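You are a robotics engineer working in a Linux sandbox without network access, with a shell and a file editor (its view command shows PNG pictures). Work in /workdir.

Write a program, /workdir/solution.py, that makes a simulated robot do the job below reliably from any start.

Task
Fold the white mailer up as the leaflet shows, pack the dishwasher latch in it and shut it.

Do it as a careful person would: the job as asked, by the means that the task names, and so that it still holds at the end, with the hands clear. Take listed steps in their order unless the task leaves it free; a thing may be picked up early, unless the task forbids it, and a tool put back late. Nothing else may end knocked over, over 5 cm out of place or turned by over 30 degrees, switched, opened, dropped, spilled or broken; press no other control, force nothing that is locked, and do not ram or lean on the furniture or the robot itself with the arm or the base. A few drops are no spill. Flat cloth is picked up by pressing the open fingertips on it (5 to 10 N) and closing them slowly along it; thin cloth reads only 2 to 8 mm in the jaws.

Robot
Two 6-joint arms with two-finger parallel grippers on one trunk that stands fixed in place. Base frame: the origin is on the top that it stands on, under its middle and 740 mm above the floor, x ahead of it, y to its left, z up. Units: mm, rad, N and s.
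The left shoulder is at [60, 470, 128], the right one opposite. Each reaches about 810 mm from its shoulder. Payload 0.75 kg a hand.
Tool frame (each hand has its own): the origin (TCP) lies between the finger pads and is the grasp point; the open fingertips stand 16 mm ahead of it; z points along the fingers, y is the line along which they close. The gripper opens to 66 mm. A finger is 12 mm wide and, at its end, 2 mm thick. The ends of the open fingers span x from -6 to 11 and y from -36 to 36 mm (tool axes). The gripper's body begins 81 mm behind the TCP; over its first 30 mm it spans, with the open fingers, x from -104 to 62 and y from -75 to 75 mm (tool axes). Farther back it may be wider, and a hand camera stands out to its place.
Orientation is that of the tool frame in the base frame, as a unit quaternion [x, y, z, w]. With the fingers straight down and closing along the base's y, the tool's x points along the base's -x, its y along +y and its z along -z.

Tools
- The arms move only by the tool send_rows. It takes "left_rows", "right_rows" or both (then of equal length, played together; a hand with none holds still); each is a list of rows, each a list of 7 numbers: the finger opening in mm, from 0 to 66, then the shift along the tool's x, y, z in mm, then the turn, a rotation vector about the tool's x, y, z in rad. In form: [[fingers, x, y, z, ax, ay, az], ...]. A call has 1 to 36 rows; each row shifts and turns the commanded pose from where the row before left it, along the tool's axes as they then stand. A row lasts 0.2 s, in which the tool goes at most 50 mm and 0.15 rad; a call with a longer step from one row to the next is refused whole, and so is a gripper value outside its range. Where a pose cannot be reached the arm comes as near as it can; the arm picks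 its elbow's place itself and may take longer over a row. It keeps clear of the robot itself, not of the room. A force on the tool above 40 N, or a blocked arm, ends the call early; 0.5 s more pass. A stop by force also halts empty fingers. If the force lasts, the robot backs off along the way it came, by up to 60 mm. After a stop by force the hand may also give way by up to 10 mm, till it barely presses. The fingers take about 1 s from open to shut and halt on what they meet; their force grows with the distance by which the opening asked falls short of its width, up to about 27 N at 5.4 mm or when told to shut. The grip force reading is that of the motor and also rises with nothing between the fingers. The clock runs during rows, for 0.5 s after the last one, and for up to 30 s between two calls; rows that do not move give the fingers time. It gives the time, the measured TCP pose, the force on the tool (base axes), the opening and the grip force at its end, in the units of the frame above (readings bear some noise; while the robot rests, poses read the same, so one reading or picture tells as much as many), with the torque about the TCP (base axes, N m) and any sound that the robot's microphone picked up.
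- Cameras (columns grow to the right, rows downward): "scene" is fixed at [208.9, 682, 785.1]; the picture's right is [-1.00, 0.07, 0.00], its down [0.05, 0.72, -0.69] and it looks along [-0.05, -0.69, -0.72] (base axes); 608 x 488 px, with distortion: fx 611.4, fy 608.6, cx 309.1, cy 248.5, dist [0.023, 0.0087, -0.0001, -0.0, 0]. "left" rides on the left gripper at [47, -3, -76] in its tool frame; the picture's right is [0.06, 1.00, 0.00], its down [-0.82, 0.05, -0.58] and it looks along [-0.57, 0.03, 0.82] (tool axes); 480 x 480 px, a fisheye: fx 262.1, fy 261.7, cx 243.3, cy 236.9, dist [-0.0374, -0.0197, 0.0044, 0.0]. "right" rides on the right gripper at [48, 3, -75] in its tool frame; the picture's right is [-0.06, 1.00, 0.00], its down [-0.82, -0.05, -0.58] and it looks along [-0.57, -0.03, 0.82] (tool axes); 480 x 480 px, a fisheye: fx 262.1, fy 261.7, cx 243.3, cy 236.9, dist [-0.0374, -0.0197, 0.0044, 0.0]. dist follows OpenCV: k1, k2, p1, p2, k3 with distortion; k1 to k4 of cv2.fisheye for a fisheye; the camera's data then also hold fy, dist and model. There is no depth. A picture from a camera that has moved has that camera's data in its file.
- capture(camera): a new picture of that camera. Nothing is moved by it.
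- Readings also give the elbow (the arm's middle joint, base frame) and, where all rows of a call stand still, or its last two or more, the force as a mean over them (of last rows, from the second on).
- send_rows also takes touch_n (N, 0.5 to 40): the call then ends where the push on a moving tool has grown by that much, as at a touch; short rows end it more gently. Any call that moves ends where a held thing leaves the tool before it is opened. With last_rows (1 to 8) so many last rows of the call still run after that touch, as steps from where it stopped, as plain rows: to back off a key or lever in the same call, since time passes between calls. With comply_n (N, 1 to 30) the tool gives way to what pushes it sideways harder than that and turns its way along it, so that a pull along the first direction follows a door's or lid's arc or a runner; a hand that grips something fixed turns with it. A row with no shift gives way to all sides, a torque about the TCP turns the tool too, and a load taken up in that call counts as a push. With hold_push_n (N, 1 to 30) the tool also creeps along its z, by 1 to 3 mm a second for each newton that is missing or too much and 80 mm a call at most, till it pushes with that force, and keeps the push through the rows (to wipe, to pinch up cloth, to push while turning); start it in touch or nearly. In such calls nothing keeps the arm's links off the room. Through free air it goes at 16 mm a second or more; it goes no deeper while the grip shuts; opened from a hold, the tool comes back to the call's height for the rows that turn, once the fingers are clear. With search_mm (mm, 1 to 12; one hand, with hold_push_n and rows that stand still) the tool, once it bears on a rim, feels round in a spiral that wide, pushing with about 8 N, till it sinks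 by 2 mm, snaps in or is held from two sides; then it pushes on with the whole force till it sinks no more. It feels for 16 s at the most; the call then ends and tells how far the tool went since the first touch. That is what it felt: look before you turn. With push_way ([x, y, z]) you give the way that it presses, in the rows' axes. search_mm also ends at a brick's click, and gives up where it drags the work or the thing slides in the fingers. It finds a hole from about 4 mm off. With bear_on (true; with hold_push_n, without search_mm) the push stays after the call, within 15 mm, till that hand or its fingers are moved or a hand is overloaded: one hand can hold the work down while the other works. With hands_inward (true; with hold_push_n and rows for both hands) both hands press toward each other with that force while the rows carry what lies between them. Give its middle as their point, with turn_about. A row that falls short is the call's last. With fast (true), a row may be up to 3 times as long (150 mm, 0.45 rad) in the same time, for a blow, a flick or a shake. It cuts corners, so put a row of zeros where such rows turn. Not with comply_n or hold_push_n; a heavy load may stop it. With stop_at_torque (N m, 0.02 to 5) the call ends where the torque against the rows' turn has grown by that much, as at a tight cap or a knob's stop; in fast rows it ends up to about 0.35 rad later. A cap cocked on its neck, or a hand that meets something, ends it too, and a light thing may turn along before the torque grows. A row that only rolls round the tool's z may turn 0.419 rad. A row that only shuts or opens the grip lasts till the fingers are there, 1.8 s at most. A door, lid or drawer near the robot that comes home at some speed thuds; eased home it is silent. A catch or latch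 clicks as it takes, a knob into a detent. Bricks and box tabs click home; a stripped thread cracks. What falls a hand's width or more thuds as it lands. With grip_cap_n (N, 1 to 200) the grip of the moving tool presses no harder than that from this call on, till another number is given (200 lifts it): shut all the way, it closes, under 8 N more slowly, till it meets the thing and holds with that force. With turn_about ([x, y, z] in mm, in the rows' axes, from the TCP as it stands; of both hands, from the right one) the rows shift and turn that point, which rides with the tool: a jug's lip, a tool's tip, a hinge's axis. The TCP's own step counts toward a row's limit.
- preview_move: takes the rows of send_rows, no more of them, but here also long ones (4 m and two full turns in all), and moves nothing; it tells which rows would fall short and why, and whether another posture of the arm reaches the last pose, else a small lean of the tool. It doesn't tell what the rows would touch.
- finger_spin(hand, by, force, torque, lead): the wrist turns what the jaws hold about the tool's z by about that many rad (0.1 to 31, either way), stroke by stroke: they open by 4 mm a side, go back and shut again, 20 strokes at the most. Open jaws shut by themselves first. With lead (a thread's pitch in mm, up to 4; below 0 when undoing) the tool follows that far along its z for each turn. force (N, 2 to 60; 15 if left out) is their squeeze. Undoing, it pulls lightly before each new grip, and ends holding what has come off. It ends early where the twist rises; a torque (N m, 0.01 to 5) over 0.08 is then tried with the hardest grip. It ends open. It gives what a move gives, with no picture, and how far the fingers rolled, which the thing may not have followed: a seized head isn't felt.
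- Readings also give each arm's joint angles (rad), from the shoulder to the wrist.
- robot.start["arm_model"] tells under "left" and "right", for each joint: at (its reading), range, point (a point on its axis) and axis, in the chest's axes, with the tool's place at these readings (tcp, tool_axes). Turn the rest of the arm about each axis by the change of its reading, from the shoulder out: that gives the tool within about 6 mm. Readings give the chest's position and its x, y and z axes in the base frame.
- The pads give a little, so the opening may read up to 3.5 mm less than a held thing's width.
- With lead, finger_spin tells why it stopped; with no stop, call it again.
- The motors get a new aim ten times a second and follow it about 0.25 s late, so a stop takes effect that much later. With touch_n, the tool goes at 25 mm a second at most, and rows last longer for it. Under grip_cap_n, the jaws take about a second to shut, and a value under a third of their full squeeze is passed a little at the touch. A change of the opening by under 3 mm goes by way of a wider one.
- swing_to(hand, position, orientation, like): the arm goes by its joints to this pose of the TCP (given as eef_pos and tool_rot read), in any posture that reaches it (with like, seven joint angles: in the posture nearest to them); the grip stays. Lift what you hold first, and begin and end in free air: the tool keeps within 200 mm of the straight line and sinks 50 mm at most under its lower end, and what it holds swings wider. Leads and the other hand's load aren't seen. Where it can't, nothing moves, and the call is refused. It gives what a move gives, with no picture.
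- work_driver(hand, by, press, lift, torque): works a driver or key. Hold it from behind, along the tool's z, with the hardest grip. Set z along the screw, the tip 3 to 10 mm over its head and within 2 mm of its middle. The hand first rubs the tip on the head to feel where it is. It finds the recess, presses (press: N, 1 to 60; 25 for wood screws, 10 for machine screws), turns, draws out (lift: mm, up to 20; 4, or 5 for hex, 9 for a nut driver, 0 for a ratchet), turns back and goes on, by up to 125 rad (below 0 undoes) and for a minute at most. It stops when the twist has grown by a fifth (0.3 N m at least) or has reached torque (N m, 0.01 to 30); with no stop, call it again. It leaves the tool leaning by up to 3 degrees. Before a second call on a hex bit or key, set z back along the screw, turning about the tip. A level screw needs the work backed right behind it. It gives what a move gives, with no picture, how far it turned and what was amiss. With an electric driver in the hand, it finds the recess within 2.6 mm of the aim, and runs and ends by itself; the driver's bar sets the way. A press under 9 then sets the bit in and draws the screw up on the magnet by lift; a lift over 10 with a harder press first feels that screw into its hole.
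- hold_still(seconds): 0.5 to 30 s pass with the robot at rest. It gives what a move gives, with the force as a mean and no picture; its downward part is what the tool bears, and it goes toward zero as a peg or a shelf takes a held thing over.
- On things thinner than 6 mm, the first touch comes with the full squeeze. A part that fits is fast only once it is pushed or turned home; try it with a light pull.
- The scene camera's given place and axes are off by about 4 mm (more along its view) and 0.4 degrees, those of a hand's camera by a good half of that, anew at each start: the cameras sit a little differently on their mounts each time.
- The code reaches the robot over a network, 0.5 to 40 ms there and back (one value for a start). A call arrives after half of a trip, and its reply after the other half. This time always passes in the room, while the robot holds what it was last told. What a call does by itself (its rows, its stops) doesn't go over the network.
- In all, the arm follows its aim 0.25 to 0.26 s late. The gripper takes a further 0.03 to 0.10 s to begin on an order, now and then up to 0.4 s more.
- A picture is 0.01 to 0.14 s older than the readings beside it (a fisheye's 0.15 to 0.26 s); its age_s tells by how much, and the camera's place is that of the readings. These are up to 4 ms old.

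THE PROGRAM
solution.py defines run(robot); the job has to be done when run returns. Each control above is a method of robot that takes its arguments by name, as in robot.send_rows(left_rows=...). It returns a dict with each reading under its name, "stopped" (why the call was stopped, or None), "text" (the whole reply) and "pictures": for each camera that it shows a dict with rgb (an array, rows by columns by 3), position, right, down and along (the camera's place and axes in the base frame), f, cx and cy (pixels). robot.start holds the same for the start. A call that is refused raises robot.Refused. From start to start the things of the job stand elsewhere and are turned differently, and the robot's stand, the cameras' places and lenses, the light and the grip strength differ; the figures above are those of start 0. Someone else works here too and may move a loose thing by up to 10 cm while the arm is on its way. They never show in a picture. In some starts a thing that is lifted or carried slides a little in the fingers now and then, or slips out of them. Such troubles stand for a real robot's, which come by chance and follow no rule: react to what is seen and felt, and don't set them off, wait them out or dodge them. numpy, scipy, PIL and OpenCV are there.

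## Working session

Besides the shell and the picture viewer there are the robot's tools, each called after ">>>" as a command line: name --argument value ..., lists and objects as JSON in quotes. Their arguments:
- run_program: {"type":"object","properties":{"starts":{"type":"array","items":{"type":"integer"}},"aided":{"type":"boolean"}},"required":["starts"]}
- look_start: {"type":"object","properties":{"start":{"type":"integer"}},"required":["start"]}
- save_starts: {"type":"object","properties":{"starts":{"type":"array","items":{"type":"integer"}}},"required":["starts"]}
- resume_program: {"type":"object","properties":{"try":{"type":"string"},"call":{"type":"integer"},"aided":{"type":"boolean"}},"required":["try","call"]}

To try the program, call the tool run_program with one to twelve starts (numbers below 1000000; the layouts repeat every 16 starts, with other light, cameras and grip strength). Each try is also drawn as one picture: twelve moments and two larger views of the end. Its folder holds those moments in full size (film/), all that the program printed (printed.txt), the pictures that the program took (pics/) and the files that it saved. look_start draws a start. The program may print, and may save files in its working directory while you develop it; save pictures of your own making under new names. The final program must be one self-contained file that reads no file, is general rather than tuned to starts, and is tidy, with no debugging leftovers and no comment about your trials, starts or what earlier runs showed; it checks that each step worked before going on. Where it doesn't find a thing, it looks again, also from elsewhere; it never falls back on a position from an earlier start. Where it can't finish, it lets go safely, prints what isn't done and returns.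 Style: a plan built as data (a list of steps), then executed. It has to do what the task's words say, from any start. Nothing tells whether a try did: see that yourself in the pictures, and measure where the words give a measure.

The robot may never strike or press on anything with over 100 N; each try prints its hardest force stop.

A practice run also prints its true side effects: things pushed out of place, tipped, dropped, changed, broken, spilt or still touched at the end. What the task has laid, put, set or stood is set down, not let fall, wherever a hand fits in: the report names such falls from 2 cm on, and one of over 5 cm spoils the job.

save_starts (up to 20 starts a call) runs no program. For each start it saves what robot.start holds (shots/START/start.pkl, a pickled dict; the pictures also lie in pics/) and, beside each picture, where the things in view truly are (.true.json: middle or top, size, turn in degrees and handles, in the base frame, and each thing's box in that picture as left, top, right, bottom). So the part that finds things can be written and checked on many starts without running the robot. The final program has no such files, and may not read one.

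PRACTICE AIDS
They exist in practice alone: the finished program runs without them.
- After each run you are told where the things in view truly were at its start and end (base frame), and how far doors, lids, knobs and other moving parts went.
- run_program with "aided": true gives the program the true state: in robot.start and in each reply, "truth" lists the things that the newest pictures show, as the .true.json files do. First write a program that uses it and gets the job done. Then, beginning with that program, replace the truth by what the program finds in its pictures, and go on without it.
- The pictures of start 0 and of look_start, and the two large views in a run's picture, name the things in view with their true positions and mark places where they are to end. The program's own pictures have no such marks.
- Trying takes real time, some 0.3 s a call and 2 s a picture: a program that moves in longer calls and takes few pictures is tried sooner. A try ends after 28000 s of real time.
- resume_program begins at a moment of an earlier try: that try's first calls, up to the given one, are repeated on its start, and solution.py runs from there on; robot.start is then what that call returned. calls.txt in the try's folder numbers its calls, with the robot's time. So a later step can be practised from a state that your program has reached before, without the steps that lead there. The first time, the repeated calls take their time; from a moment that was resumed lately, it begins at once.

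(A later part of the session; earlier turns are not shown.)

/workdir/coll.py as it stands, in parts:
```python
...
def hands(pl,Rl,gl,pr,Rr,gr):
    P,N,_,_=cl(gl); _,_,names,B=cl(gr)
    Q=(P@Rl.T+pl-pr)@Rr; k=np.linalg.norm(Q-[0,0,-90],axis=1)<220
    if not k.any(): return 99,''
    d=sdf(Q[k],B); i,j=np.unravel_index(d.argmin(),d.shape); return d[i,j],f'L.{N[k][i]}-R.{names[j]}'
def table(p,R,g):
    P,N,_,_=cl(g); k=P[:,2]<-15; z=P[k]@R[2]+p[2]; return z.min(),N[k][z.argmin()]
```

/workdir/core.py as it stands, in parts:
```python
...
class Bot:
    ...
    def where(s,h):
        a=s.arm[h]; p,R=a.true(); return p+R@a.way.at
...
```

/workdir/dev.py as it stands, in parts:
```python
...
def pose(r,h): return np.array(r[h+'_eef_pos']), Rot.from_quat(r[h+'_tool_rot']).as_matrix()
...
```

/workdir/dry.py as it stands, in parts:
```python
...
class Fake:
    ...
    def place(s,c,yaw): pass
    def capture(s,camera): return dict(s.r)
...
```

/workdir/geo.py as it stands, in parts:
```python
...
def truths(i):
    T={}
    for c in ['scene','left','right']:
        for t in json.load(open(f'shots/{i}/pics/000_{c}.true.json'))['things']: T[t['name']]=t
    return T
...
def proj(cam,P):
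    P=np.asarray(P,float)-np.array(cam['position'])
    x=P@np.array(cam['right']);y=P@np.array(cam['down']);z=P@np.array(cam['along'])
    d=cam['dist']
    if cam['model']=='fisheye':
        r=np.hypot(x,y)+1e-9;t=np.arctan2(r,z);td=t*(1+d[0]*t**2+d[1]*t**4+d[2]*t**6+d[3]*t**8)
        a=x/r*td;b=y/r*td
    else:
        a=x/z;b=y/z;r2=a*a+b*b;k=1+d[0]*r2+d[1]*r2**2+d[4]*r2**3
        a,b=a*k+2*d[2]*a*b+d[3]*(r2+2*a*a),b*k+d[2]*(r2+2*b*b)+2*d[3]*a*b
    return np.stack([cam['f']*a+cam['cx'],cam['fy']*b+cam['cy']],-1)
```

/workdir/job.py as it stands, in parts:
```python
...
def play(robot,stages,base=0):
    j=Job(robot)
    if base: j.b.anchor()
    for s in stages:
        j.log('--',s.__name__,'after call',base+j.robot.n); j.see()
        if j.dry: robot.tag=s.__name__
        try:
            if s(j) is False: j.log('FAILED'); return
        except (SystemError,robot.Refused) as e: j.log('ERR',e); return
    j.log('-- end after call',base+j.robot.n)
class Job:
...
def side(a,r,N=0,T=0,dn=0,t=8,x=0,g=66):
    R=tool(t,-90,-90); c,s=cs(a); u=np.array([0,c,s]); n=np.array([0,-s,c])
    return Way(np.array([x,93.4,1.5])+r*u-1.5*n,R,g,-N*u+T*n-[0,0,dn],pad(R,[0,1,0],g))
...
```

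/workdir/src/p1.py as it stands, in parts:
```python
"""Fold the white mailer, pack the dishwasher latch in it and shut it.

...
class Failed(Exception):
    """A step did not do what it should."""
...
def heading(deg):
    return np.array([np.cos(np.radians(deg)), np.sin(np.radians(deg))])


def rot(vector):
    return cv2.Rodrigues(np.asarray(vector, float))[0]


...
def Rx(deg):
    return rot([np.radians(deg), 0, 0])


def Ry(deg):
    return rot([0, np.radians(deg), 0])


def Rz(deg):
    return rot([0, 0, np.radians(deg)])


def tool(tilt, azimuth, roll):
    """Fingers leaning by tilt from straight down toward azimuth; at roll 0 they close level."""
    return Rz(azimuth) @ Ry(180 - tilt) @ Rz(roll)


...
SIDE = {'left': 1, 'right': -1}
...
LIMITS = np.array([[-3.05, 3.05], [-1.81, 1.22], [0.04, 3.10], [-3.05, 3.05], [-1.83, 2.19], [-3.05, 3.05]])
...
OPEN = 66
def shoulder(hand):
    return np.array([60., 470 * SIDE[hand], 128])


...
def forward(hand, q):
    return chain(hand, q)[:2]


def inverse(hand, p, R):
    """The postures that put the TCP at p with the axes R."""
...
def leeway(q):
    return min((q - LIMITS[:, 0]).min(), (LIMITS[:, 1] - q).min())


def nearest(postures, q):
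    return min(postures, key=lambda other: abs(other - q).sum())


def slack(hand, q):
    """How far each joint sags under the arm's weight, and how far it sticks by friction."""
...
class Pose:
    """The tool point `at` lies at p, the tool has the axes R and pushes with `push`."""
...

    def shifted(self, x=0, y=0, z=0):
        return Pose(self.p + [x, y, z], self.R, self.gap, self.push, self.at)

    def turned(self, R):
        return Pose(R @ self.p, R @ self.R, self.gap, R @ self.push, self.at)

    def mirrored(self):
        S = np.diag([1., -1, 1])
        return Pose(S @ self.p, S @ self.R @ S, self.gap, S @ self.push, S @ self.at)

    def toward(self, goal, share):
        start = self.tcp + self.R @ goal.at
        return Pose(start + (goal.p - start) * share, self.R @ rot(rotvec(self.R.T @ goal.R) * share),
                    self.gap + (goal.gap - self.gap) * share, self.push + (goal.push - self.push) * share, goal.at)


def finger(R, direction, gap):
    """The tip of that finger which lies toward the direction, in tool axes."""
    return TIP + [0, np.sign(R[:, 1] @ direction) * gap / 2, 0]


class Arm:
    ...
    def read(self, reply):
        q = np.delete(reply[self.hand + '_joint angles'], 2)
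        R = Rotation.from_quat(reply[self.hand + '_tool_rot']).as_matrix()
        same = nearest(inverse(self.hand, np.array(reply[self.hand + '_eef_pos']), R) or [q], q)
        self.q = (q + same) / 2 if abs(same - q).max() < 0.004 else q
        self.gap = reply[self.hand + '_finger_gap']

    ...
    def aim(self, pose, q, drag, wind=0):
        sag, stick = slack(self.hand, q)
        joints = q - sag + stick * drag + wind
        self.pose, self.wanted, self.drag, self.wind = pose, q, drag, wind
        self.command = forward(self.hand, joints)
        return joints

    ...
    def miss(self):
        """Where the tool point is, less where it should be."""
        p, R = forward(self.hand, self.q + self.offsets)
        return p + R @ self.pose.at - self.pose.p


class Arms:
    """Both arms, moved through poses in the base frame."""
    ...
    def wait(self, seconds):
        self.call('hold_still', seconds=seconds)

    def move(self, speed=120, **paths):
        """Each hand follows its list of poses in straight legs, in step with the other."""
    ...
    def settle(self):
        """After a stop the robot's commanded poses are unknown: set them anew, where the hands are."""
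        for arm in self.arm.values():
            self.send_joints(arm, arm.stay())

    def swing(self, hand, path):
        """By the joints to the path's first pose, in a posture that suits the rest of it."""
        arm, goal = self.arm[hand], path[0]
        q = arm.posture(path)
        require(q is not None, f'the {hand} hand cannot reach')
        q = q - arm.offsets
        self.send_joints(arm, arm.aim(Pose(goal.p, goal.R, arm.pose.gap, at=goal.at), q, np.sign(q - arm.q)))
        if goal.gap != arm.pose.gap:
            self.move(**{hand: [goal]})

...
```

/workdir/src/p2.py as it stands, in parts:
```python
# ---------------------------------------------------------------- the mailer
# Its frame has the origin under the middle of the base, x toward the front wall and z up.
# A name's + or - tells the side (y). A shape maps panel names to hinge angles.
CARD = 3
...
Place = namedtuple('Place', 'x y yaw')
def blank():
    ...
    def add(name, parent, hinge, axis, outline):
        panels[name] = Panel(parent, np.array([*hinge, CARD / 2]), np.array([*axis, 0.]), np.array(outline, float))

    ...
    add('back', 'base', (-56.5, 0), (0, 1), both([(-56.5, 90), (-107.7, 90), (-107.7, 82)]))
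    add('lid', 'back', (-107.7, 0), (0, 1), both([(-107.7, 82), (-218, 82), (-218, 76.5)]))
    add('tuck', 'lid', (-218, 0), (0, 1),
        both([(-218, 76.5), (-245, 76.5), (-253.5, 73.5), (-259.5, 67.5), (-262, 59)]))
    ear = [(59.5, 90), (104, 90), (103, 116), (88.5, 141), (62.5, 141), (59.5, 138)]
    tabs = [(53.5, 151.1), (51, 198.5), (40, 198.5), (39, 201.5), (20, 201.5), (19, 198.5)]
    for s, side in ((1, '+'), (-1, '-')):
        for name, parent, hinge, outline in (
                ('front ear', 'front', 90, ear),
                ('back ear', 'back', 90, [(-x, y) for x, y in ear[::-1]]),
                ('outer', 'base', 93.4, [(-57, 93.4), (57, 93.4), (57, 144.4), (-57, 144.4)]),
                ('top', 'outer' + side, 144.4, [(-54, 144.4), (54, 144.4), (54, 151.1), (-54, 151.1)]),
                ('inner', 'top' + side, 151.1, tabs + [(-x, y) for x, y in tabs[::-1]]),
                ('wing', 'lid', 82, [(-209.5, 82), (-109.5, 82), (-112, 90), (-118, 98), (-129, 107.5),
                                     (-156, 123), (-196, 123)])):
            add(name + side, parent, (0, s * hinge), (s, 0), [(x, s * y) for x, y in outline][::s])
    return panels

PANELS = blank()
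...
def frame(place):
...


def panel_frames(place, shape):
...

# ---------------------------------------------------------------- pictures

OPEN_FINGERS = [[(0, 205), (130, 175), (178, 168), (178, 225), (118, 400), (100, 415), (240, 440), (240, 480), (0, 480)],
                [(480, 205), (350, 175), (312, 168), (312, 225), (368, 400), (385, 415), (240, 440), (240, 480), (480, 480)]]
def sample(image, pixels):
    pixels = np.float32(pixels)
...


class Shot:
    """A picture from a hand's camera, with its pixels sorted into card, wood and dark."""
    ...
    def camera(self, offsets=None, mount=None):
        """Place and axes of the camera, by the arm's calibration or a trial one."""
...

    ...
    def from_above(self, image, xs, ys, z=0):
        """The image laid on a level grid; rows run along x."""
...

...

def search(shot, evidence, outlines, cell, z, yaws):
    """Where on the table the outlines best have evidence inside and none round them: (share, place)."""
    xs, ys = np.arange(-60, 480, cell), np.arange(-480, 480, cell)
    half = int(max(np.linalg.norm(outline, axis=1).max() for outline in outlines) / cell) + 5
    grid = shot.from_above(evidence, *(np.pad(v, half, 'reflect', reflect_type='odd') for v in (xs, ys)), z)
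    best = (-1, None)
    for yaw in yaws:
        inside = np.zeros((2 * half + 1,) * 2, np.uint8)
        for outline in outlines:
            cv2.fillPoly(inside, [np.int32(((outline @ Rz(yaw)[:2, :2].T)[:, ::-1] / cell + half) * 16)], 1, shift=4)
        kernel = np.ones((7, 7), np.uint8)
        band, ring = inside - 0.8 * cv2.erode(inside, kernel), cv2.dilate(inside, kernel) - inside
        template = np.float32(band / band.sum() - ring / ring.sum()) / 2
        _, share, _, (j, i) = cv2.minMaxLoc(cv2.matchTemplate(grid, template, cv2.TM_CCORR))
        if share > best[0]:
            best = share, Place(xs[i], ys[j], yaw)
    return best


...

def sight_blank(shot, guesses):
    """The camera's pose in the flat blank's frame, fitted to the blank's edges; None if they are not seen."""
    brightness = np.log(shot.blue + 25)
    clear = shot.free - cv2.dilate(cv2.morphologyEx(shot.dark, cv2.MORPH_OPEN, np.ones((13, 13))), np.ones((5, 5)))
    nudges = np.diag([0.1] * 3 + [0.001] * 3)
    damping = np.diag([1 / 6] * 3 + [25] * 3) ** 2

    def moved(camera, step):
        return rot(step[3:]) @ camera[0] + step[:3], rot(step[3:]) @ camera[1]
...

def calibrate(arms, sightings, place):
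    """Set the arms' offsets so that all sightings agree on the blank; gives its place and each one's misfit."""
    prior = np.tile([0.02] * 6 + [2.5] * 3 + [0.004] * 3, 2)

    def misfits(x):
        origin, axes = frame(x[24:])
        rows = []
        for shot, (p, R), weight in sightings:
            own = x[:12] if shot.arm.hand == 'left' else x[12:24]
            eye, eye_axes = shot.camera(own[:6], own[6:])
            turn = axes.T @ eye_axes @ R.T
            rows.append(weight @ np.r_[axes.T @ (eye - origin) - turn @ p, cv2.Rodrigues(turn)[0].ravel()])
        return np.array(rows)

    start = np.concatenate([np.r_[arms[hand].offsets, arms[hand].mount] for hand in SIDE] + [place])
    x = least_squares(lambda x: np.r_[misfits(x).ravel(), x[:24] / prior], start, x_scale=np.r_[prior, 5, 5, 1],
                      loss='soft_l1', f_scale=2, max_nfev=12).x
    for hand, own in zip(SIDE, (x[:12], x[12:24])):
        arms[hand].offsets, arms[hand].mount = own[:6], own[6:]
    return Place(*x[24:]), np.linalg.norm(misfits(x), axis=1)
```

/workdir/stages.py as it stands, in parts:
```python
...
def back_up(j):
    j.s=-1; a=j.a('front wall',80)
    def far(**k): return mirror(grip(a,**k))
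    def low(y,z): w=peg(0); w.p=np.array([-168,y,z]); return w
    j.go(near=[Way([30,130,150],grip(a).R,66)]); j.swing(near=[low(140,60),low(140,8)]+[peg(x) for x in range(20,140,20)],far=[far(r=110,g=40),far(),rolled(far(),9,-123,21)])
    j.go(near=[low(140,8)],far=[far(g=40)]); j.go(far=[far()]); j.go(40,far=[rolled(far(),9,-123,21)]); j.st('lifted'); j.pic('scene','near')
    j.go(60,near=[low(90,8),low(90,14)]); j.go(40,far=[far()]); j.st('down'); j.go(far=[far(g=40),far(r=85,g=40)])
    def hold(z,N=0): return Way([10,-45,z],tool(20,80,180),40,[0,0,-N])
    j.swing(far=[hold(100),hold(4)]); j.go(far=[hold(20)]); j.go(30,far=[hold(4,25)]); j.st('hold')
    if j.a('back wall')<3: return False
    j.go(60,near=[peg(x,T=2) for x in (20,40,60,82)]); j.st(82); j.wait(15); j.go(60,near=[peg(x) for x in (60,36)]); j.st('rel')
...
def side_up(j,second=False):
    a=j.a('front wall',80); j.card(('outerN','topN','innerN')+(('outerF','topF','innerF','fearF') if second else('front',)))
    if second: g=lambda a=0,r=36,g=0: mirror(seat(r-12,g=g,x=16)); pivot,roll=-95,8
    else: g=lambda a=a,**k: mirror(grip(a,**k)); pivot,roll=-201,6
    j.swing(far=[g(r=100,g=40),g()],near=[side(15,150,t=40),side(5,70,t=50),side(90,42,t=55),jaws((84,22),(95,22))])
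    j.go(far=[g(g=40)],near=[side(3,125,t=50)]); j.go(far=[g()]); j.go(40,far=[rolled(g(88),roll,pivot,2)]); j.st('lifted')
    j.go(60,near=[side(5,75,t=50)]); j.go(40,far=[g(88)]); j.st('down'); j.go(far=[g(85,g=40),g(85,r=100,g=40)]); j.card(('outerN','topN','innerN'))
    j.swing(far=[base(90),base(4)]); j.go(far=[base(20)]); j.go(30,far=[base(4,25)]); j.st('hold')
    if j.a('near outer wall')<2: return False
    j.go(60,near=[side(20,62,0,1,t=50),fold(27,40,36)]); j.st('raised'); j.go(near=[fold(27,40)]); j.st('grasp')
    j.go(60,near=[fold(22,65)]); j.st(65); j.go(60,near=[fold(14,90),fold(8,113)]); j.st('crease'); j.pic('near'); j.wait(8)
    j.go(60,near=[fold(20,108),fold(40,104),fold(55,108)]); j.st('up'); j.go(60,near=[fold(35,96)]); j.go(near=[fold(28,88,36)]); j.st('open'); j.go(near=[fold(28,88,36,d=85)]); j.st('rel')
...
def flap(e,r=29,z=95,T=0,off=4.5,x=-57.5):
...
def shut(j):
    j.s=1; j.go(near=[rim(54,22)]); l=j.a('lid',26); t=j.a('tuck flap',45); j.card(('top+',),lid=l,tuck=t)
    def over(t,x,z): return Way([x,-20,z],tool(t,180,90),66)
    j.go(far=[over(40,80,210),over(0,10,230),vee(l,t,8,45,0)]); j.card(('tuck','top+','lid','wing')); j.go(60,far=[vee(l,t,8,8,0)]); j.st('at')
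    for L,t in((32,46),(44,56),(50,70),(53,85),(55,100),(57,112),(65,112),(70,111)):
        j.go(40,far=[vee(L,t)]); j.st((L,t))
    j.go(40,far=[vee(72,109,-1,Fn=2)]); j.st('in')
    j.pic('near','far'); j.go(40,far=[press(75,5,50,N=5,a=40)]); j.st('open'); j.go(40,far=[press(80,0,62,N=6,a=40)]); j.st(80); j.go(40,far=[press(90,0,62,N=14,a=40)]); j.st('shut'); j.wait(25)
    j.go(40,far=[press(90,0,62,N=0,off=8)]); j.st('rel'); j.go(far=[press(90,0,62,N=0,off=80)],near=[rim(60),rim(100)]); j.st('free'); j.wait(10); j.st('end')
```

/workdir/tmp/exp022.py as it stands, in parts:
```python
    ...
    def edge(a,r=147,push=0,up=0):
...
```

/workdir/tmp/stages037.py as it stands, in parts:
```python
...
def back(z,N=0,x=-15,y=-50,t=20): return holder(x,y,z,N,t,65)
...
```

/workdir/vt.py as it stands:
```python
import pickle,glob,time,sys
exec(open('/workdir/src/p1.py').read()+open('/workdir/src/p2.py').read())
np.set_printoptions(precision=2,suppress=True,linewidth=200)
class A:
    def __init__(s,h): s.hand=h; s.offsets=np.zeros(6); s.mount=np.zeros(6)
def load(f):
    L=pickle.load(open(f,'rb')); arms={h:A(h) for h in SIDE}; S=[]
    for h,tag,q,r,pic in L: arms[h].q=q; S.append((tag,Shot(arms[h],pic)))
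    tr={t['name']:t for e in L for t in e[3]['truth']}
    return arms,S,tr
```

View /workdir/tmp/m.png

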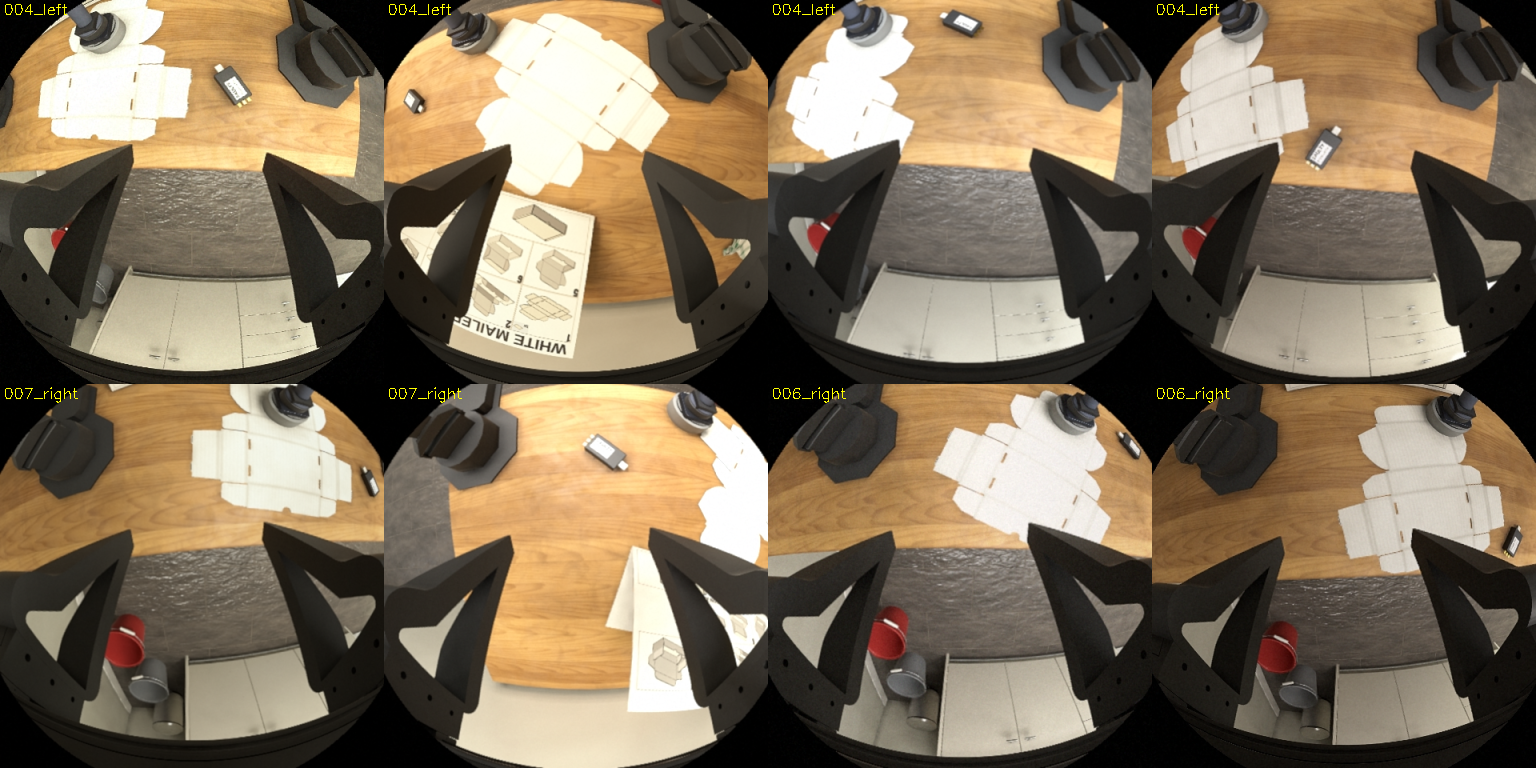

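```bash
cd /workdir; python3 - <<'E'
import re
s=open('src/p1.py').read()
s=s.replace('''    def shifted(self, x=0, y=0, z=0):
        return Pose(self.p + [x, y, z], self.R, self.gap, self.push, self.at)
''','''    def but(self, **changes):
        return Pose(**{**vars(self), **changes})

    def shifted(self, x=0, y=0, z=0):
        return self.but(p=self.p + [x, y, z])

    def pressing(self, force):
        return self.but(push=(0, 0, -force))
''')
s=s.replace("arm.aim(Pose(goal.p, goal.R, arm.pose.gap, at=goal.at), q,","arm.aim(goal.but(gap=arm.pose.gap), q,")
open('src/p1.py','w').write(s)
s=open('src/p2.py').read()
a=s.index('def search(shot'); b=s.index('def sight_blank')
s=s[:a]+'''def search(shot, evidence, outlines, cell, z, yaws, zone=WORKTOP):
    """Where in the zone the outlines best have evidence inside and none round them: (share, place)."""
    xs, ys = (np.arange(low, high, cell) for low, high in zone)
    half = int(max(np.linalg.norm(outline, axis=1).max() for outline in outlines) / cell) + 5
    grid = shot.from_above(evidence, *(np.pad(v, half, 'reflect', reflect_type='odd') for v in (xs, ys)), z)
    best = (-1, None)
    for yaw in yaws:
        inside = np.zeros((2 * half + 1,) * 2, np.uint8)
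        for outline in outlines:
            cv2.fillPoly(inside, [np.int32(((outline @ Rz(yaw)[:2, :2].T)[:, ::-1] / cell + half) * 16)], 1, shift=4)
        kernel = np.ones((7, 7), np.uint8)
        band, ring = inside - 0.8 * cv2.erode(inside, kernel), cv2.dilate(inside, kernel) - inside
        template = np.float32(band / band.sum() - ring / ring.sum()) / 2
        _, share, _, (j, i) = cv2.minMaxLoc(cv2.matchTemplate(grid, template, cv2.TM_CCORR))
        if share > best[0]:
            best = share, Place(xs[i], ys[j], yaw)
    return best


def search_blank(shot):
    return search(shot, shot.card - shot.wood, [panel.outline for panel in PANELS.values()], 6., CARD,
                  range(-180, 180, 5))


def search_latch(shot, near=None):
    """The latch's dark body, anywhere on the table or, more finely, near a place."""
    evidence = 2 * shot.dark - shot.free
    if near is None:
        return search(shot, evidence, [LATCH], 3., LATCH_HEIGHT / 2, range(-135, 45, 10))
    return search(shot, evidence, [LATCH], 1.5, LATCH_HEIGHT, range(-135, 45, 3),
                  [(v - 110, v + 110) for v in near[:2]])


def table_edge(shots):
    """x of the table's edge ahead of the robot, or None."""
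    xs, ys = np.arange(180., 520), np.arange(-400., 300, 10)
    ends = []
    for shot in shots:
        wood, card, free = (shot.from_above(image, xs, ys) for image in (shot.wood, shot.card, shot.free))
        wood = cv2.blur(wood, (1, 15))
        fall = (wood[:-16] - wood[16:]) * (cv2.erode(free, np.ones((31, 1)))[8:-8] > 0.9)
        beyond = np.cumsum(wood[::-1], 0)[::-1][16:]
        ends += [xs[8 + i] for j, i in enumerate(fall.argmax(0)) if fall[i, j] > 0.7 and beyond[i, j] < 20]
    ends = np.array(ends)
    agreeing = max((ends[abs(ends - end) < 5] for end in ends), key=len, default=[])
    return np.median(agreeing) if len(agreeing) >= 20 else None


Sighting = namedtuple('Sighting', 'shot camera weight')


'''+s[b:]
s=s.replace('''OPEN_FINGERS = [[''','''WORKTOP = (-60, 480), (-480, 480)
LATCH, LATCH_HEIGHT = np.array([(35, 20), (-35, 20), (-35, -20), (35, -20.)]), 24
OPEN_FINGERS = [[''')
a=s.index('def calibrate(')
s=s[:a]+'''def calibrate(arms, series, places):
    """Set the arms' offsets so that each series of sightings agrees on where the blank lay.

    Gives those places and the misfit of each sighting.
    """
    prior = np.tile([0.025] * 6 + [2.5] * 3 + [0.004] * 3, 2)

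    def misfits(x):
        rows = []
        for sightings, (origin, axes) in zip(series, map(frame, x[24:].reshape(-1, 3))):
            for shot, (p, R), weight in sightings:
                own = x[:12] if shot.arm.hand == 'left' else x[12:24]
                eye, eye_axes = shot.camera(own[:6], own[6:])
                turn = axes.T @ eye_axes @ R.T
                rows.append(weight @ np.r_[axes.T @ (eye - origin) - turn @ p, cv2.Rodrigues(turn)[0].ravel()])
        return np.array(rows)

    start = np.concatenate([np.r_[arms[hand].offsets, arms[hand].mount] for hand in SIDE] + places)
    x = least_squares(lambda x: np.r_[misfits(x).ravel(), x[:24] / prior], start, loss='soft_l1', f_scale=2,
                      x_scale=np.r_[prior, [5, 5, 1] * len(places)], max_nfev=12).x
    for hand, own in zip(SIDE, (x[:12], x[12:24])):
        arms[hand].offsets, arms[hand].mount = own[:6], own[6:]
    return [Place(*place) for place in x[24:].reshape(-1, 3)], np.linalg.norm(misfits(x), axis=1)
'''
open('src/p2.py','w').write(s)
E
cat > t14.py <<'E'
from vt import *
cal=pickle.load(open('tmp/cal2.pkl','rb'))
for f in sorted(glob.glob('runs/06[45]_*/log.pkl')):
    arms,S,tr=load(f)
    for h in SIDE: arms[h].offsets,arms[h].mount=cal[f][h]
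    t0=time.time(); l=tr['dishwasher latch']
    print(f,'edge',table_edge([s for _,s in S[:2]]),[table_edge([s]) for _,s in S[:4]],'latch',l['centre'],l['yaw'],l['size'])
    for _,s in S[:2]:
        a,p=search_latch(s); b,q=search_latch(s,p); print('   ',round(a,2),np.array(p),round(b,2),np.array(q))
    print(time.time()-t0)
E
python3 t14.py; python3 - <<'E'
import cv2,glob
ims=[]
for f,c in (('runs/065_start0/pics/004_left.png',(290,108)),('runs/065_start9/pics/004_left.png',(218,185))):
    im=cv2.imread('/workdir/'+f); ims.append(cv2.resize(im[c[1]-40:c[1]+40,c[0]-40:c[0]+40],None,fx=5,fy=5,interpolation=cv2.INTER_CUBIC))
cv2.imwrite('/workdir/tmp/m.png',cv2.hconcat(ims))
E
```

```text
runs/064_start12/log.pkl edge 269.0 [np.float64(271.0), np.float64(268.0), np.float64(272.0), np.float64(268.0)] latch [60.0, 148.0, 12.0] 100.0 [93.0, 40.0, 24.0]
    0.51 [-15.   0. -15.] 0.38 [  8.5  -9.5 -78. ]
    0.46 [-18.   3.   5.] 0.4 [-11.   -3.5   3. ]
0.1918637752532959
runs/065_start0/log.pkl edge 324.0 [None, np.float64(323.0), np.float64(328.0), np.float64(325.0)] latch [146.0, 270.0, 12.0] -144.0 [93.0, 40.0, 24.0]
    0.52 [-12.   0. -15.] 0.41 [-29. -53. -90.]
    0.51 [159. 261.  25.] 0.42 [158.5 247.   33. ]
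0.1320350170135498
runs/065_start4/log.pkl edge None [None, None, None, None] latch [124.0, -192.0, 12.0] 49.0 [93.0, 40.0, 24.0]
    0.47 [-12. -12. -95.] 0.41 [  -6.5   -6.5 -114. ]
    0.55 [  -6.   21. -105.] 0.43 [  1.   14.5 -90. ]
0.14016032218933105
runs/065_start7/log.pkl edge 318.0 [None, np.float64(317.0), np.float64(321.0), np.float64(319.0)] latch [11.0, 198.0, 12.0] -119.0 [93.0, 40.0, 24.0]
    0.52 [-18.   3. -15.] 0.38 [ -6.5   8.5 -18. ]
    0.45 [-18.   0.  -5.] 0.37 [-12.5  -6.5  -3. ]
0.16093778610229492
runs/065_start9/log.pkl edge 366.0 [None, None, np.float64(368.0), np.float64(366.0)] latch [283.0, 200.0, 12.0] 150.0 [93.0, 40.0, 24.0]
    0.51 [ -3. -15. -75.] 0.4 [  5.5  -8.  -78. ]
    0.46 [ -57.   57. -135.] 0.39 [ -50.    50.5 -135. ]
0.1600654125213623
```

View /workdir/tmp/m.png

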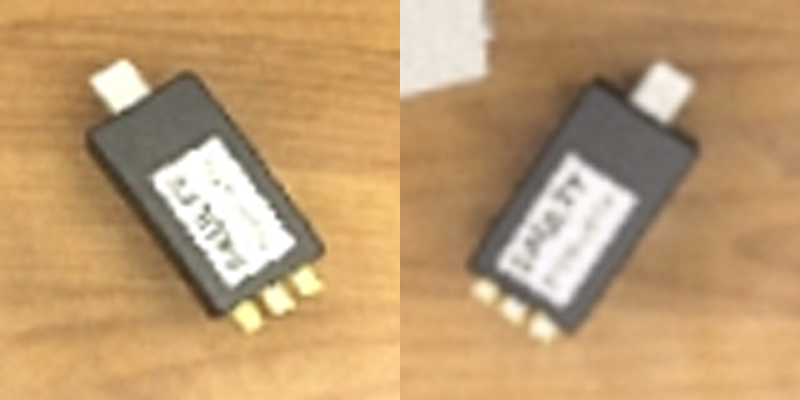

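```bash
cd /workdir; cat geo.py | head -30; cat > t15.py <<'E'
from vt import *
import json
cal=pickle.load(open('tmp/cal2.pkl','rb'))
xs,ys=np.arange(100.,520),np.arange(-400.,300)
ims=[]
f='runs/065_start9/log.pkl'
arms,S,tr=load(f)
for h in SIDE: arms[h].offsets,arms[h].mount=cal[f][h]
for _,s in (S[1],S[2]):
    ims.append(s.from_above(np.ascontiguousarray(s.lens['rgb'][...,::-1]),xs,ys))
for st in (9,0):
    r=pickle.load(open(f'shots/{st}/start.pkl','rb')); p=r['pictures']['scene']
    R=np.stack([p['right'],p['down'],p['along']],1); X,Y=np.meshgrid(xs,ys,indexing='ij'); c=(np.stack([X,Y,0*X],-1)-p['position'])@R
    uv=cv2.projectPoints(c.reshape(-1,3),np.zeros(3),np.zeros(3),np.array([[p['f'],0,p['cx']],[0,p['fy'],p['cy']],[0,0,1]]),np.array(p['dist']))[0].reshape(*X.shape,2)
    ims.append(sample(np.ascontiguousarray(p['rgb'][...,::-1]),uv))
for im in ims:
    for x in (300,350,400): cv2.line(im,(0,x-100),(40,x-100),(0,255,0),1); cv2.putText(im,str(x),(42,x-96),0,.4,(0,255,0))
cv2.imwrite('tmp/m.png',np.vstack([np.hstack(ims[:2]),np.hstack(ims[2:])]))
E
python3 t15.py
```

```text
import json,pickle,numpy as np,cv2
def truths(i):
    T={}
    for c in ['scene','left','right']:
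        for t in json.load(open(f'shots/{i}/pics/000_{c}.true.json'))['things']: T[t['name']]=t
    return T
def Rz(a): return np.array([[np.cos(a),-np.sin(a),0],[np.sin(a),np.cos(a),0],[0,0,1]])
def proj(cam,P):
    P=np.asarray(P,float)-np.array(cam['position'])
    x=P@np.array(cam['right']);y=P@np.array(cam['down']);z=P@np.array(cam['along'])
    d=cam['dist']
    if cam['model']=='fisheye':
        r=np.hypot(x,y)+1e-9;t=np.arctan2(r,z);td=t*(1+d[0]*t**2+d[1]*t**4+d[2]*t**6+d[3]*t**8)
        a=x/r*td;b=y/r*td
    else:
        a=x/z;b=y/z;r2=a*a+b*b;k=1+d[0]*r2+d[1]*r2**2+d[4]*r2**3
        a,b=a*k+2*d[2]*a*b+d[3]*(r2+2*a*a),b*k+d[2]*(r2+2*b*b)+2*d[3]*a*b
    return np.stack([cam['f']*a+cam['cx'],cam['fy']*b+cam['cy']],-1)
```

View /workdir/tmp/m.png

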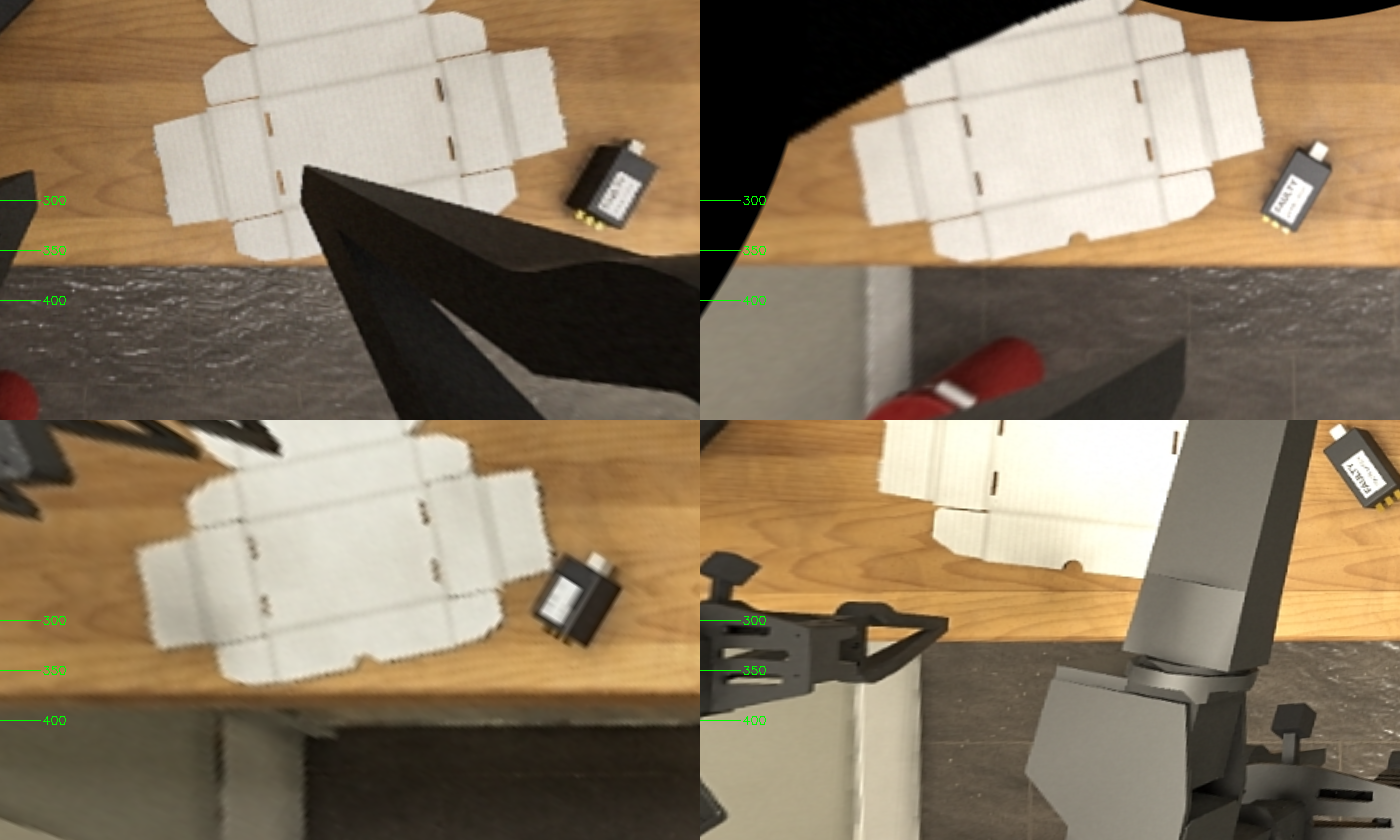

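```bash
cd /workdir
python3 - <<'E'
s=open('src/p2.py').read()
s=s.replace("    evidence = 2 * shot.dark - shot.free\n","    evidence = shot.free * (2 * (1 - shot.wood) * np.clip((0.7 - shot.light) / 0.1, 0, 1) - 1)\n")
s=s.replace("""        wood, card, free = (shot.from_above(image, xs, ys) for image in (shot.wood, shot.card, shot.free))""","""        wood, free = (shot.from_above(image, xs, ys) for image in (shot.wood, shot.free))""")
open('src/p2.py','w').write(s)
E
python3 t14.py
```

```text
runs/064_start12/log.pkl edge 269.0 [np.float64(271.0), np.float64(268.0), np.float64(272.0), np.float64(268.0)] latch [60.0, 148.0, 12.0] 100.0 [93.0, 40.0, 24.0]
    0.66 [ 63. 141. -85.] 0.66 [ 67. 145. -81.]
    0.59 [ 60. 150. -85.] 0.48 [ 65.5 139.  -78. ]
0.13358712196350098
runs/065_start0/log.pkl edge 324.0 [None, np.float64(323.0), np.float64(328.0), np.float64(325.0)] latch [146.0, 270.0, 12.0] -144.0 [93.0, 40.0, 24.0]
    0.61 [153. 270.  35.] 0.67 [155.5 269.5  33. ]
    0.56 [159. 261.  25.] 0.44 [160. 247.  30.]
0.1716160774230957
runs/065_start4/log.pkl edge None [None, None, None, None] latch [124.0, -192.0, 12.0] 49.0 [93.0, 40.0, 24.0]
    0.48 [ 114. -201. -135.] 0.5 [ 116.5 -189.5 -129. ]
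    0.39 [-12.  48. -25.] 0.33 [ -5.   41.5 -27. ]
0.28276991844177246
runs/065_start7/log.pkl edge 318.0 [None, np.float64(317.0), np.float64(321.0), np.float64(319.0)] latch [11.0, 198.0, 12.0] -119.0 [93.0, 40.0, 24.0]
    0.61 [  12.  201. -115.] 0.68 [  19.   200.5 -120. ]
    0.41 [  18.  192. -115.] 0.36 [  25.  181. -117.]
0.11725807189941406
runs/065_start9/log.pkl edge 366.0 [None, None, np.float64(368.0), np.float64(366.0)] latch [283.0, 200.0, 12.0] 150.0 [93.0, 40.0, 24.0]
    0.59 [285. 198. -35.] 0.68 [283.  197.5 -30. ]
    0.43 [  9. -36.  25.] 0.35 [  19.  -41. -132.]
0.1455833911895752
```

```bash
cd /workdir; cat > src/p3.py <<'E'


# ---------------------------------------------------------------- looking and handling

EYE = (47, 0, -76)  # the camera, in tool axes
SIGHT = np.array([-0.2, 0, 0.98])  # a line of sight that passes clear of the fingers
# tilt, azimuth from the arm's own heading, roll and distance, for the left hand
CALIBRATION_VIEWS = [(0, 0, 0, 310), (20, 0, 45, 310), (40, -45, 90, 230), (40, -45, 135, 230), (55, -45, 90, 310),
                     (55, -45, 0, 310), (55, -45, -45, 310), (55, -45, -90, 310), (20, -45, -135, 230),
                     (0, -90, -90, 310)]
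SECOND_VIEWS = [(55, 0, 90, 310), (40, -15, 135, 230), (40, -45, 90, 230), (55, -45, 0, 310), (20, -45, -135, 230)]
# tilt, azimuth and distance of the left hand's views between the steps, the best first
LOOKOUTS = [(32, -130, 370), (38, -112, 360), (45, -95, 350), (52, -80, 350), (58, -70, 370)]


def view(target, R, distance):
    return Pose(target - distance * R @ SIGHT, R, OPEN, at=EYE)


def in_reach(hand, pose):
    return any(leeway(q) > 0.1 and q[2] > 0.45 for q in inverse(hand, pose.tcp, pose.R))


class Job:
    """What is known of the scene, and moves in the mailer's frame.

    Steps are written for the + side, whose 'near' hand is the left one; with side -1 they are mirrored.
    """

    def __init__(self, robot):
        self.robot, self.arms = robot, Arms(robot)
        self.place = self.latch = self.edge = None
        self.shape, self.side = {}, 1
        self.series, self.places = [], []

    def hand(self, role):
        return 'left' if (role == 'near') == (self.side > 0) else 'right'

    def name(self, panel):
        """The panel's full name; one that comes in a pair is taken on the near side."""
        return panel if panel in PANELS else panel + ('+' if self.side > 0 else '-')

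    def angle(self, panel):
        return self.shape.get(self.name(panel), 0)

    def world(self, pose, place=None):
        origin, axes = frame(place or self.place)
        return (pose if self.side > 0 else pose.mirrored()).turned(axes).shifted(*origin)

    def go(self, speed=120, **paths):
        self.arms.move(speed, **{self.hand(role): list(map(self.world, path)) for role, path in paths.items()})

    def swing(self, **paths):
        for role, path in paths.items():
            self.arms.swing(self.hand(role), list(map(self.world, path)))

    def carry(self, speed, goal, **poses):
        """Take the mailer to the goal with the hands at these poses on it."""
        way = [Place(*np.add(self.place, np.subtract(goal, self.place) * share)) for share in (0.25, 0.5, 0.75, 1)]
        self.arms.move(speed, **{self.hand(role): [self.world(pose, place) for place in way]
                                 for role, pose in poses.items()})
        self.place = goal

    def hold_down(self, role, pose, force=25):
        """From just above, touch the mailer and press on it."""
        self.go(**{role: [pose.shifted(z=12)]})
        self.go(30, **{role: [pose.pressing(2), pose.pressing(force)]})
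        require(abs(self.arms.arm[self.hand(role)].miss()[2]) < 9, 'the holding hand missed its spot')

    def gap(self, role):
        return self.arms.arm[self.hand(role)].gap

    def shots(self, *hands):
        self.arms.wait(0.5)
        return [Shot(self.arms.arm[hand], self.robot.capture(camera=hand)['pictures'][hand]) for hand in hands]

    def to_lookouts(self, skip=0):
        for hand in (self.hand('near'), self.hand('far')):
            target = np.array([self.place.x - 20, self.place.y, 25])
            views = [view(target, tool(tilt, SIDE[hand] * azimuth, SIDE[hand] * 90), distance)
                     for tilt, azimuth, distance in LOOKOUTS]
            views = [pose for pose in views if in_reach(hand, pose)]
            require(views, f'the {hand} hand has no view of the mailer')
            self.arms.swing(hand, [views[skip % len(views)]])

    def look(self, expected=None):
        """Measure the mailer's place and shape; the panels named have just been folded to about these angles."""
        guesses = [{**self.shape, **(expected or {})}, self.shape]
        for attempt in range(3):
            self.to_lookouts(attempt)
            found = track(self.shots(*SIDE), self.place, guesses)
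            if found:
                self.place, self.shape = found
                return
        raise Failed('the mailer is not seen')

    def back_off(self):
        """Let go of whatever is held and draw both hands out along their fingers."""
        self.arms.settle()
        for hand, arm in self.arms.arm.items():
            if arm.pose.p[2] < 170:
                free = arm.pose.but(gap=min(OPEN, arm.gap + 14) if arm.gap > 0.7 else 0)
                out = free.shifted(*(-70 * free.R[:, 2]))
                self.arms.move(60, **{hand: [free, out, out.shifted(z=max(0, 110 - out.p[2]))]})


# ---------------------------------------------------------------- finding the things

def calibration_series(job, views):
    """Sight the flat blank from many postures of each arm, and calibrate the arms on it."""
    for hand, s in SIDE.items():
        other = 'right' if hand == 'left' else 'left'
        job.arms.swing(other, [Pose([240, -420 * s, 310], tool(0, 0, 0), OPEN)])
        for tilt, azimuth, roll, distance in views:
            origin, axes = frame(job.place)
            target = origin - 20 * axes[:, 0]
            x, y, _ = target - shoulder(hand)
            pose = view(target, tool(tilt, np.degrees(np.arctan2(y, x)) + s * azimuth, s * roll), distance)
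            if in_reach(hand, pose):
                try:
                    job.arms.swing(hand, [pose])
                except Failed:
                    job.arms.settle()
                    continue
                add_sightings(job, job.shots(hand))
    job.to_lookouts()
    misfits = add_sightings(job, job.shots(*SIDE))
    require(len(misfits) and misfits.max() < 7, 'the pictures of the blank disagree')


def add_sightings(job, shots):
    misfits = np.array([])
    for shot in shots:
        known = sum(sighting.shot.arm is shot.arm for sighting in sum(job.series, []))
        sighting = sight_blank(shot, [job.place] + [search_blank(shot)[1]] * (known < 3))
        if sighting:
            job.series[-1].append(sighting)
            job.places, misfits = calibrate(job.arms.arm, job.series, job.places)
            job.place = job.places[-1]
    return misfits


def survey(job, attempt):
    """Pictures of the whole table from high up; each attempt looks from elsewhere."""
    x, y, tilt = [(240, 230, -15), (300, 150, -25), (200, 320, -5)][attempt % 3]
    for hand, s in SIDE.items():
        job.arms.swing(hand, [Pose([x, y * s, 310], tool(tilt, 0, 0), OPEN)])
    return job.shots(*SIDE)


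def find_mailer(job):
    for attempt in range(3):
        shots = survey(job, attempt)
        share, job.place = max(map(search_blank, shots))
        if share > 0.4:
            break
    require(share > 0.4, 'the blank is not seen')
    job.series, job.places = [[]], [job.place]
    add_sightings(job, shots)
    calibration_series(job, CALIBRATION_VIEWS)
    shots += [sighting.shot for sighting in job.series[0][-2:]]
    for attempt in range(1, 3):
        job.edge = table_edge(shots)
        if job.edge:
            break
        shots += survey(job, attempt)
    require(job.edge, 'no edge of the table is in reach')
    job.latch = max(map(search_latch, shots))[1]


def over_latch(place, z, gap):
    return Pose([place.x, place.y, z], tool(0, 0, 0), gap).but(R=Rz(place.yaw) @ tool(0, 0, 0))


def hover_over_latch(job):
    """Bring the left hand over the latch, wherever that now lies."""
    for attempt in range(6):
        if job.latch:
            job.arms.swing('left', [over_latch(job.latch, 110, OPEN), over_latch(job.latch, 9, OPEN)])
            share, seen = search_latch(job.shots('left')[0], job.latch)
            steady = np.hypot(*np.subtract(seen, job.latch)[:2]) < 15
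            job.latch = seen if share > 0.45 else None
            if job.latch and steady:
                return
        else:
            share, seen = max(map(search_latch, survey(job, attempt)))
            job.latch = seen if share > 0.4 else None
    raise Failed('the latch is not seen')


def grasp_latch(job, height):
    hover_over_latch(job)
    job.arms.move(80, left=[over_latch(job.latch, z, OPEN) for z in (60, 9)])
    job.arms.move(left=[over_latch(job.latch, 9, 0)])
    job.arms.move(60, left=[over_latch(job.latch, height, 0)])
    require_latch_held(job)


def require_latch_held(job):
    require(33 < job.arms.arm['left'].gap < 45, 'the latch is not in the fingers')


# ---------------------------------------------------------------- the steps

def put_latch_aside(job):
    """The hands work low over the table in front, so the latch has to lie farther back."""
    if job.latch.x < 110 and job.latch.y > 190:
        return
    grasp_latch(job, 20)
    spot = Place(90, 290, -45)
    job.arms.move(80, left=[over_latch(spot, 20, 0)])
    job.arms.move(30, left=[over_latch(spot, 9, 0)])
    require_latch_held(job)
    job.latch = spot
    job.arms.move(80, left=[over_latch(spot, 9, OPEN), over_latch(spot, 110, OPEN)])


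def slide_to_edge(job):
    """Both hands press on the blank and slide it till the front wall overhangs the table's edge."""
    def both(pose):
        return dict(near=[pose], far=[pose.mirrored()])

    tip = Pose([0, 110, 4], tool(15, -90, -90))
    goal = Place(job.edge - 70, -165, 0)
    job.swing(**both(tip.shifted(z=70)))
    job.go(80, **both(tip.shifted(z=6)))
    job.go(30, **both(tip.pressing(8)))
    job.carry(40, goal, near=tip.pressing(8), far=tip.pressing(8).mirrored())
    job.go(30, **both(tip.shifted(z=4)))
    job.go(**both(tip.shifted(z=70)))
    job.look()
    require(np.all(abs(np.subtract(job.place, goal)) < (10, 30, 7)), 'the blank did not come along')


def refine_calibration(job):
    job.series, job.places = [job.series[0], []], [job.places[0], job.place]
    calibration_series(job, SECOND_VIEWS)


def fold_front(job):
    """One hand holds the base down, a finger of the other goes under the overhang and lifts it."""
    def under(angle, reach=42, force=0, tilt=35):
        R = tool(tilt, 180, 90)
        x, z = [56.5, 1.5] + reach * heading(angle) - 1.5 * heading(angle + 90)
        fx, fz = force * heading(angle + 90)
        return Pose([x, 25, z], R, 36, [fx, 0, fz], finger(R, [1, 0, 0], 36))

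    holder = Pose([-22, -48, 4], tool(25, 42, 180), OPEN)
    job.swing(far=[holder.shifted(z=86), holder], near=[under(50, 95, tilt=25), under(-15, 62, tilt=46), under(90)])
    job.hold_down('far', holder)
    job.go(near=[under(12, 64, tilt=42)])
    job.go(40, near=[under(-12, 62, tilt=46), under(-18, 43, tilt=46)])
    job.go(60, near=[under(0, force=2, tilt=46), under(15, force=5, tilt=46), under(30, force=6, tilt=45),
                     *(under(angle, force=7) for angle in range(50, 146, 15)), under(148, force=10)])
    job.arms.wait(25)
    job.go(60, near=[under(angle) for angle in range(140, 60, -15)])
    job.go(near=[under(55, 70), under(65, 100, tilt=20)],
           far=[holder.shifted(z=6), holder.shifted(z=86), holder.shifted(-38, -152, 116)])


def front_grip(angle, reach=36, gap=0):
    """Astride the front wall, which stands at this angle, with the TCP `reach` up from its hinge."""
    x, z = [56.5, 1.5] + reach * heading(angle)
    return Pose([x, 22, z], tool(90 - angle, 180, 90), gap, at=(0, 0, 0))


def side_grip(reach=36, gap=0, x=19):
    """Astride the finished side wall."""
    return Pose([x, 90, reach + 4], tool(0, -90, -90), gap, at=(0, 0, 0))


def rolled(pose, angle, y, rise):
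    """The pose turned about a line on the table that runs along x."""
    return pose.shifted(y=-y).turned(Rx(angle)).shifted(y=y, z=rise)


def move_mailer(job, goal, by):
    """Carry the mailer by a standing wall to where both hands reach what comes next."""
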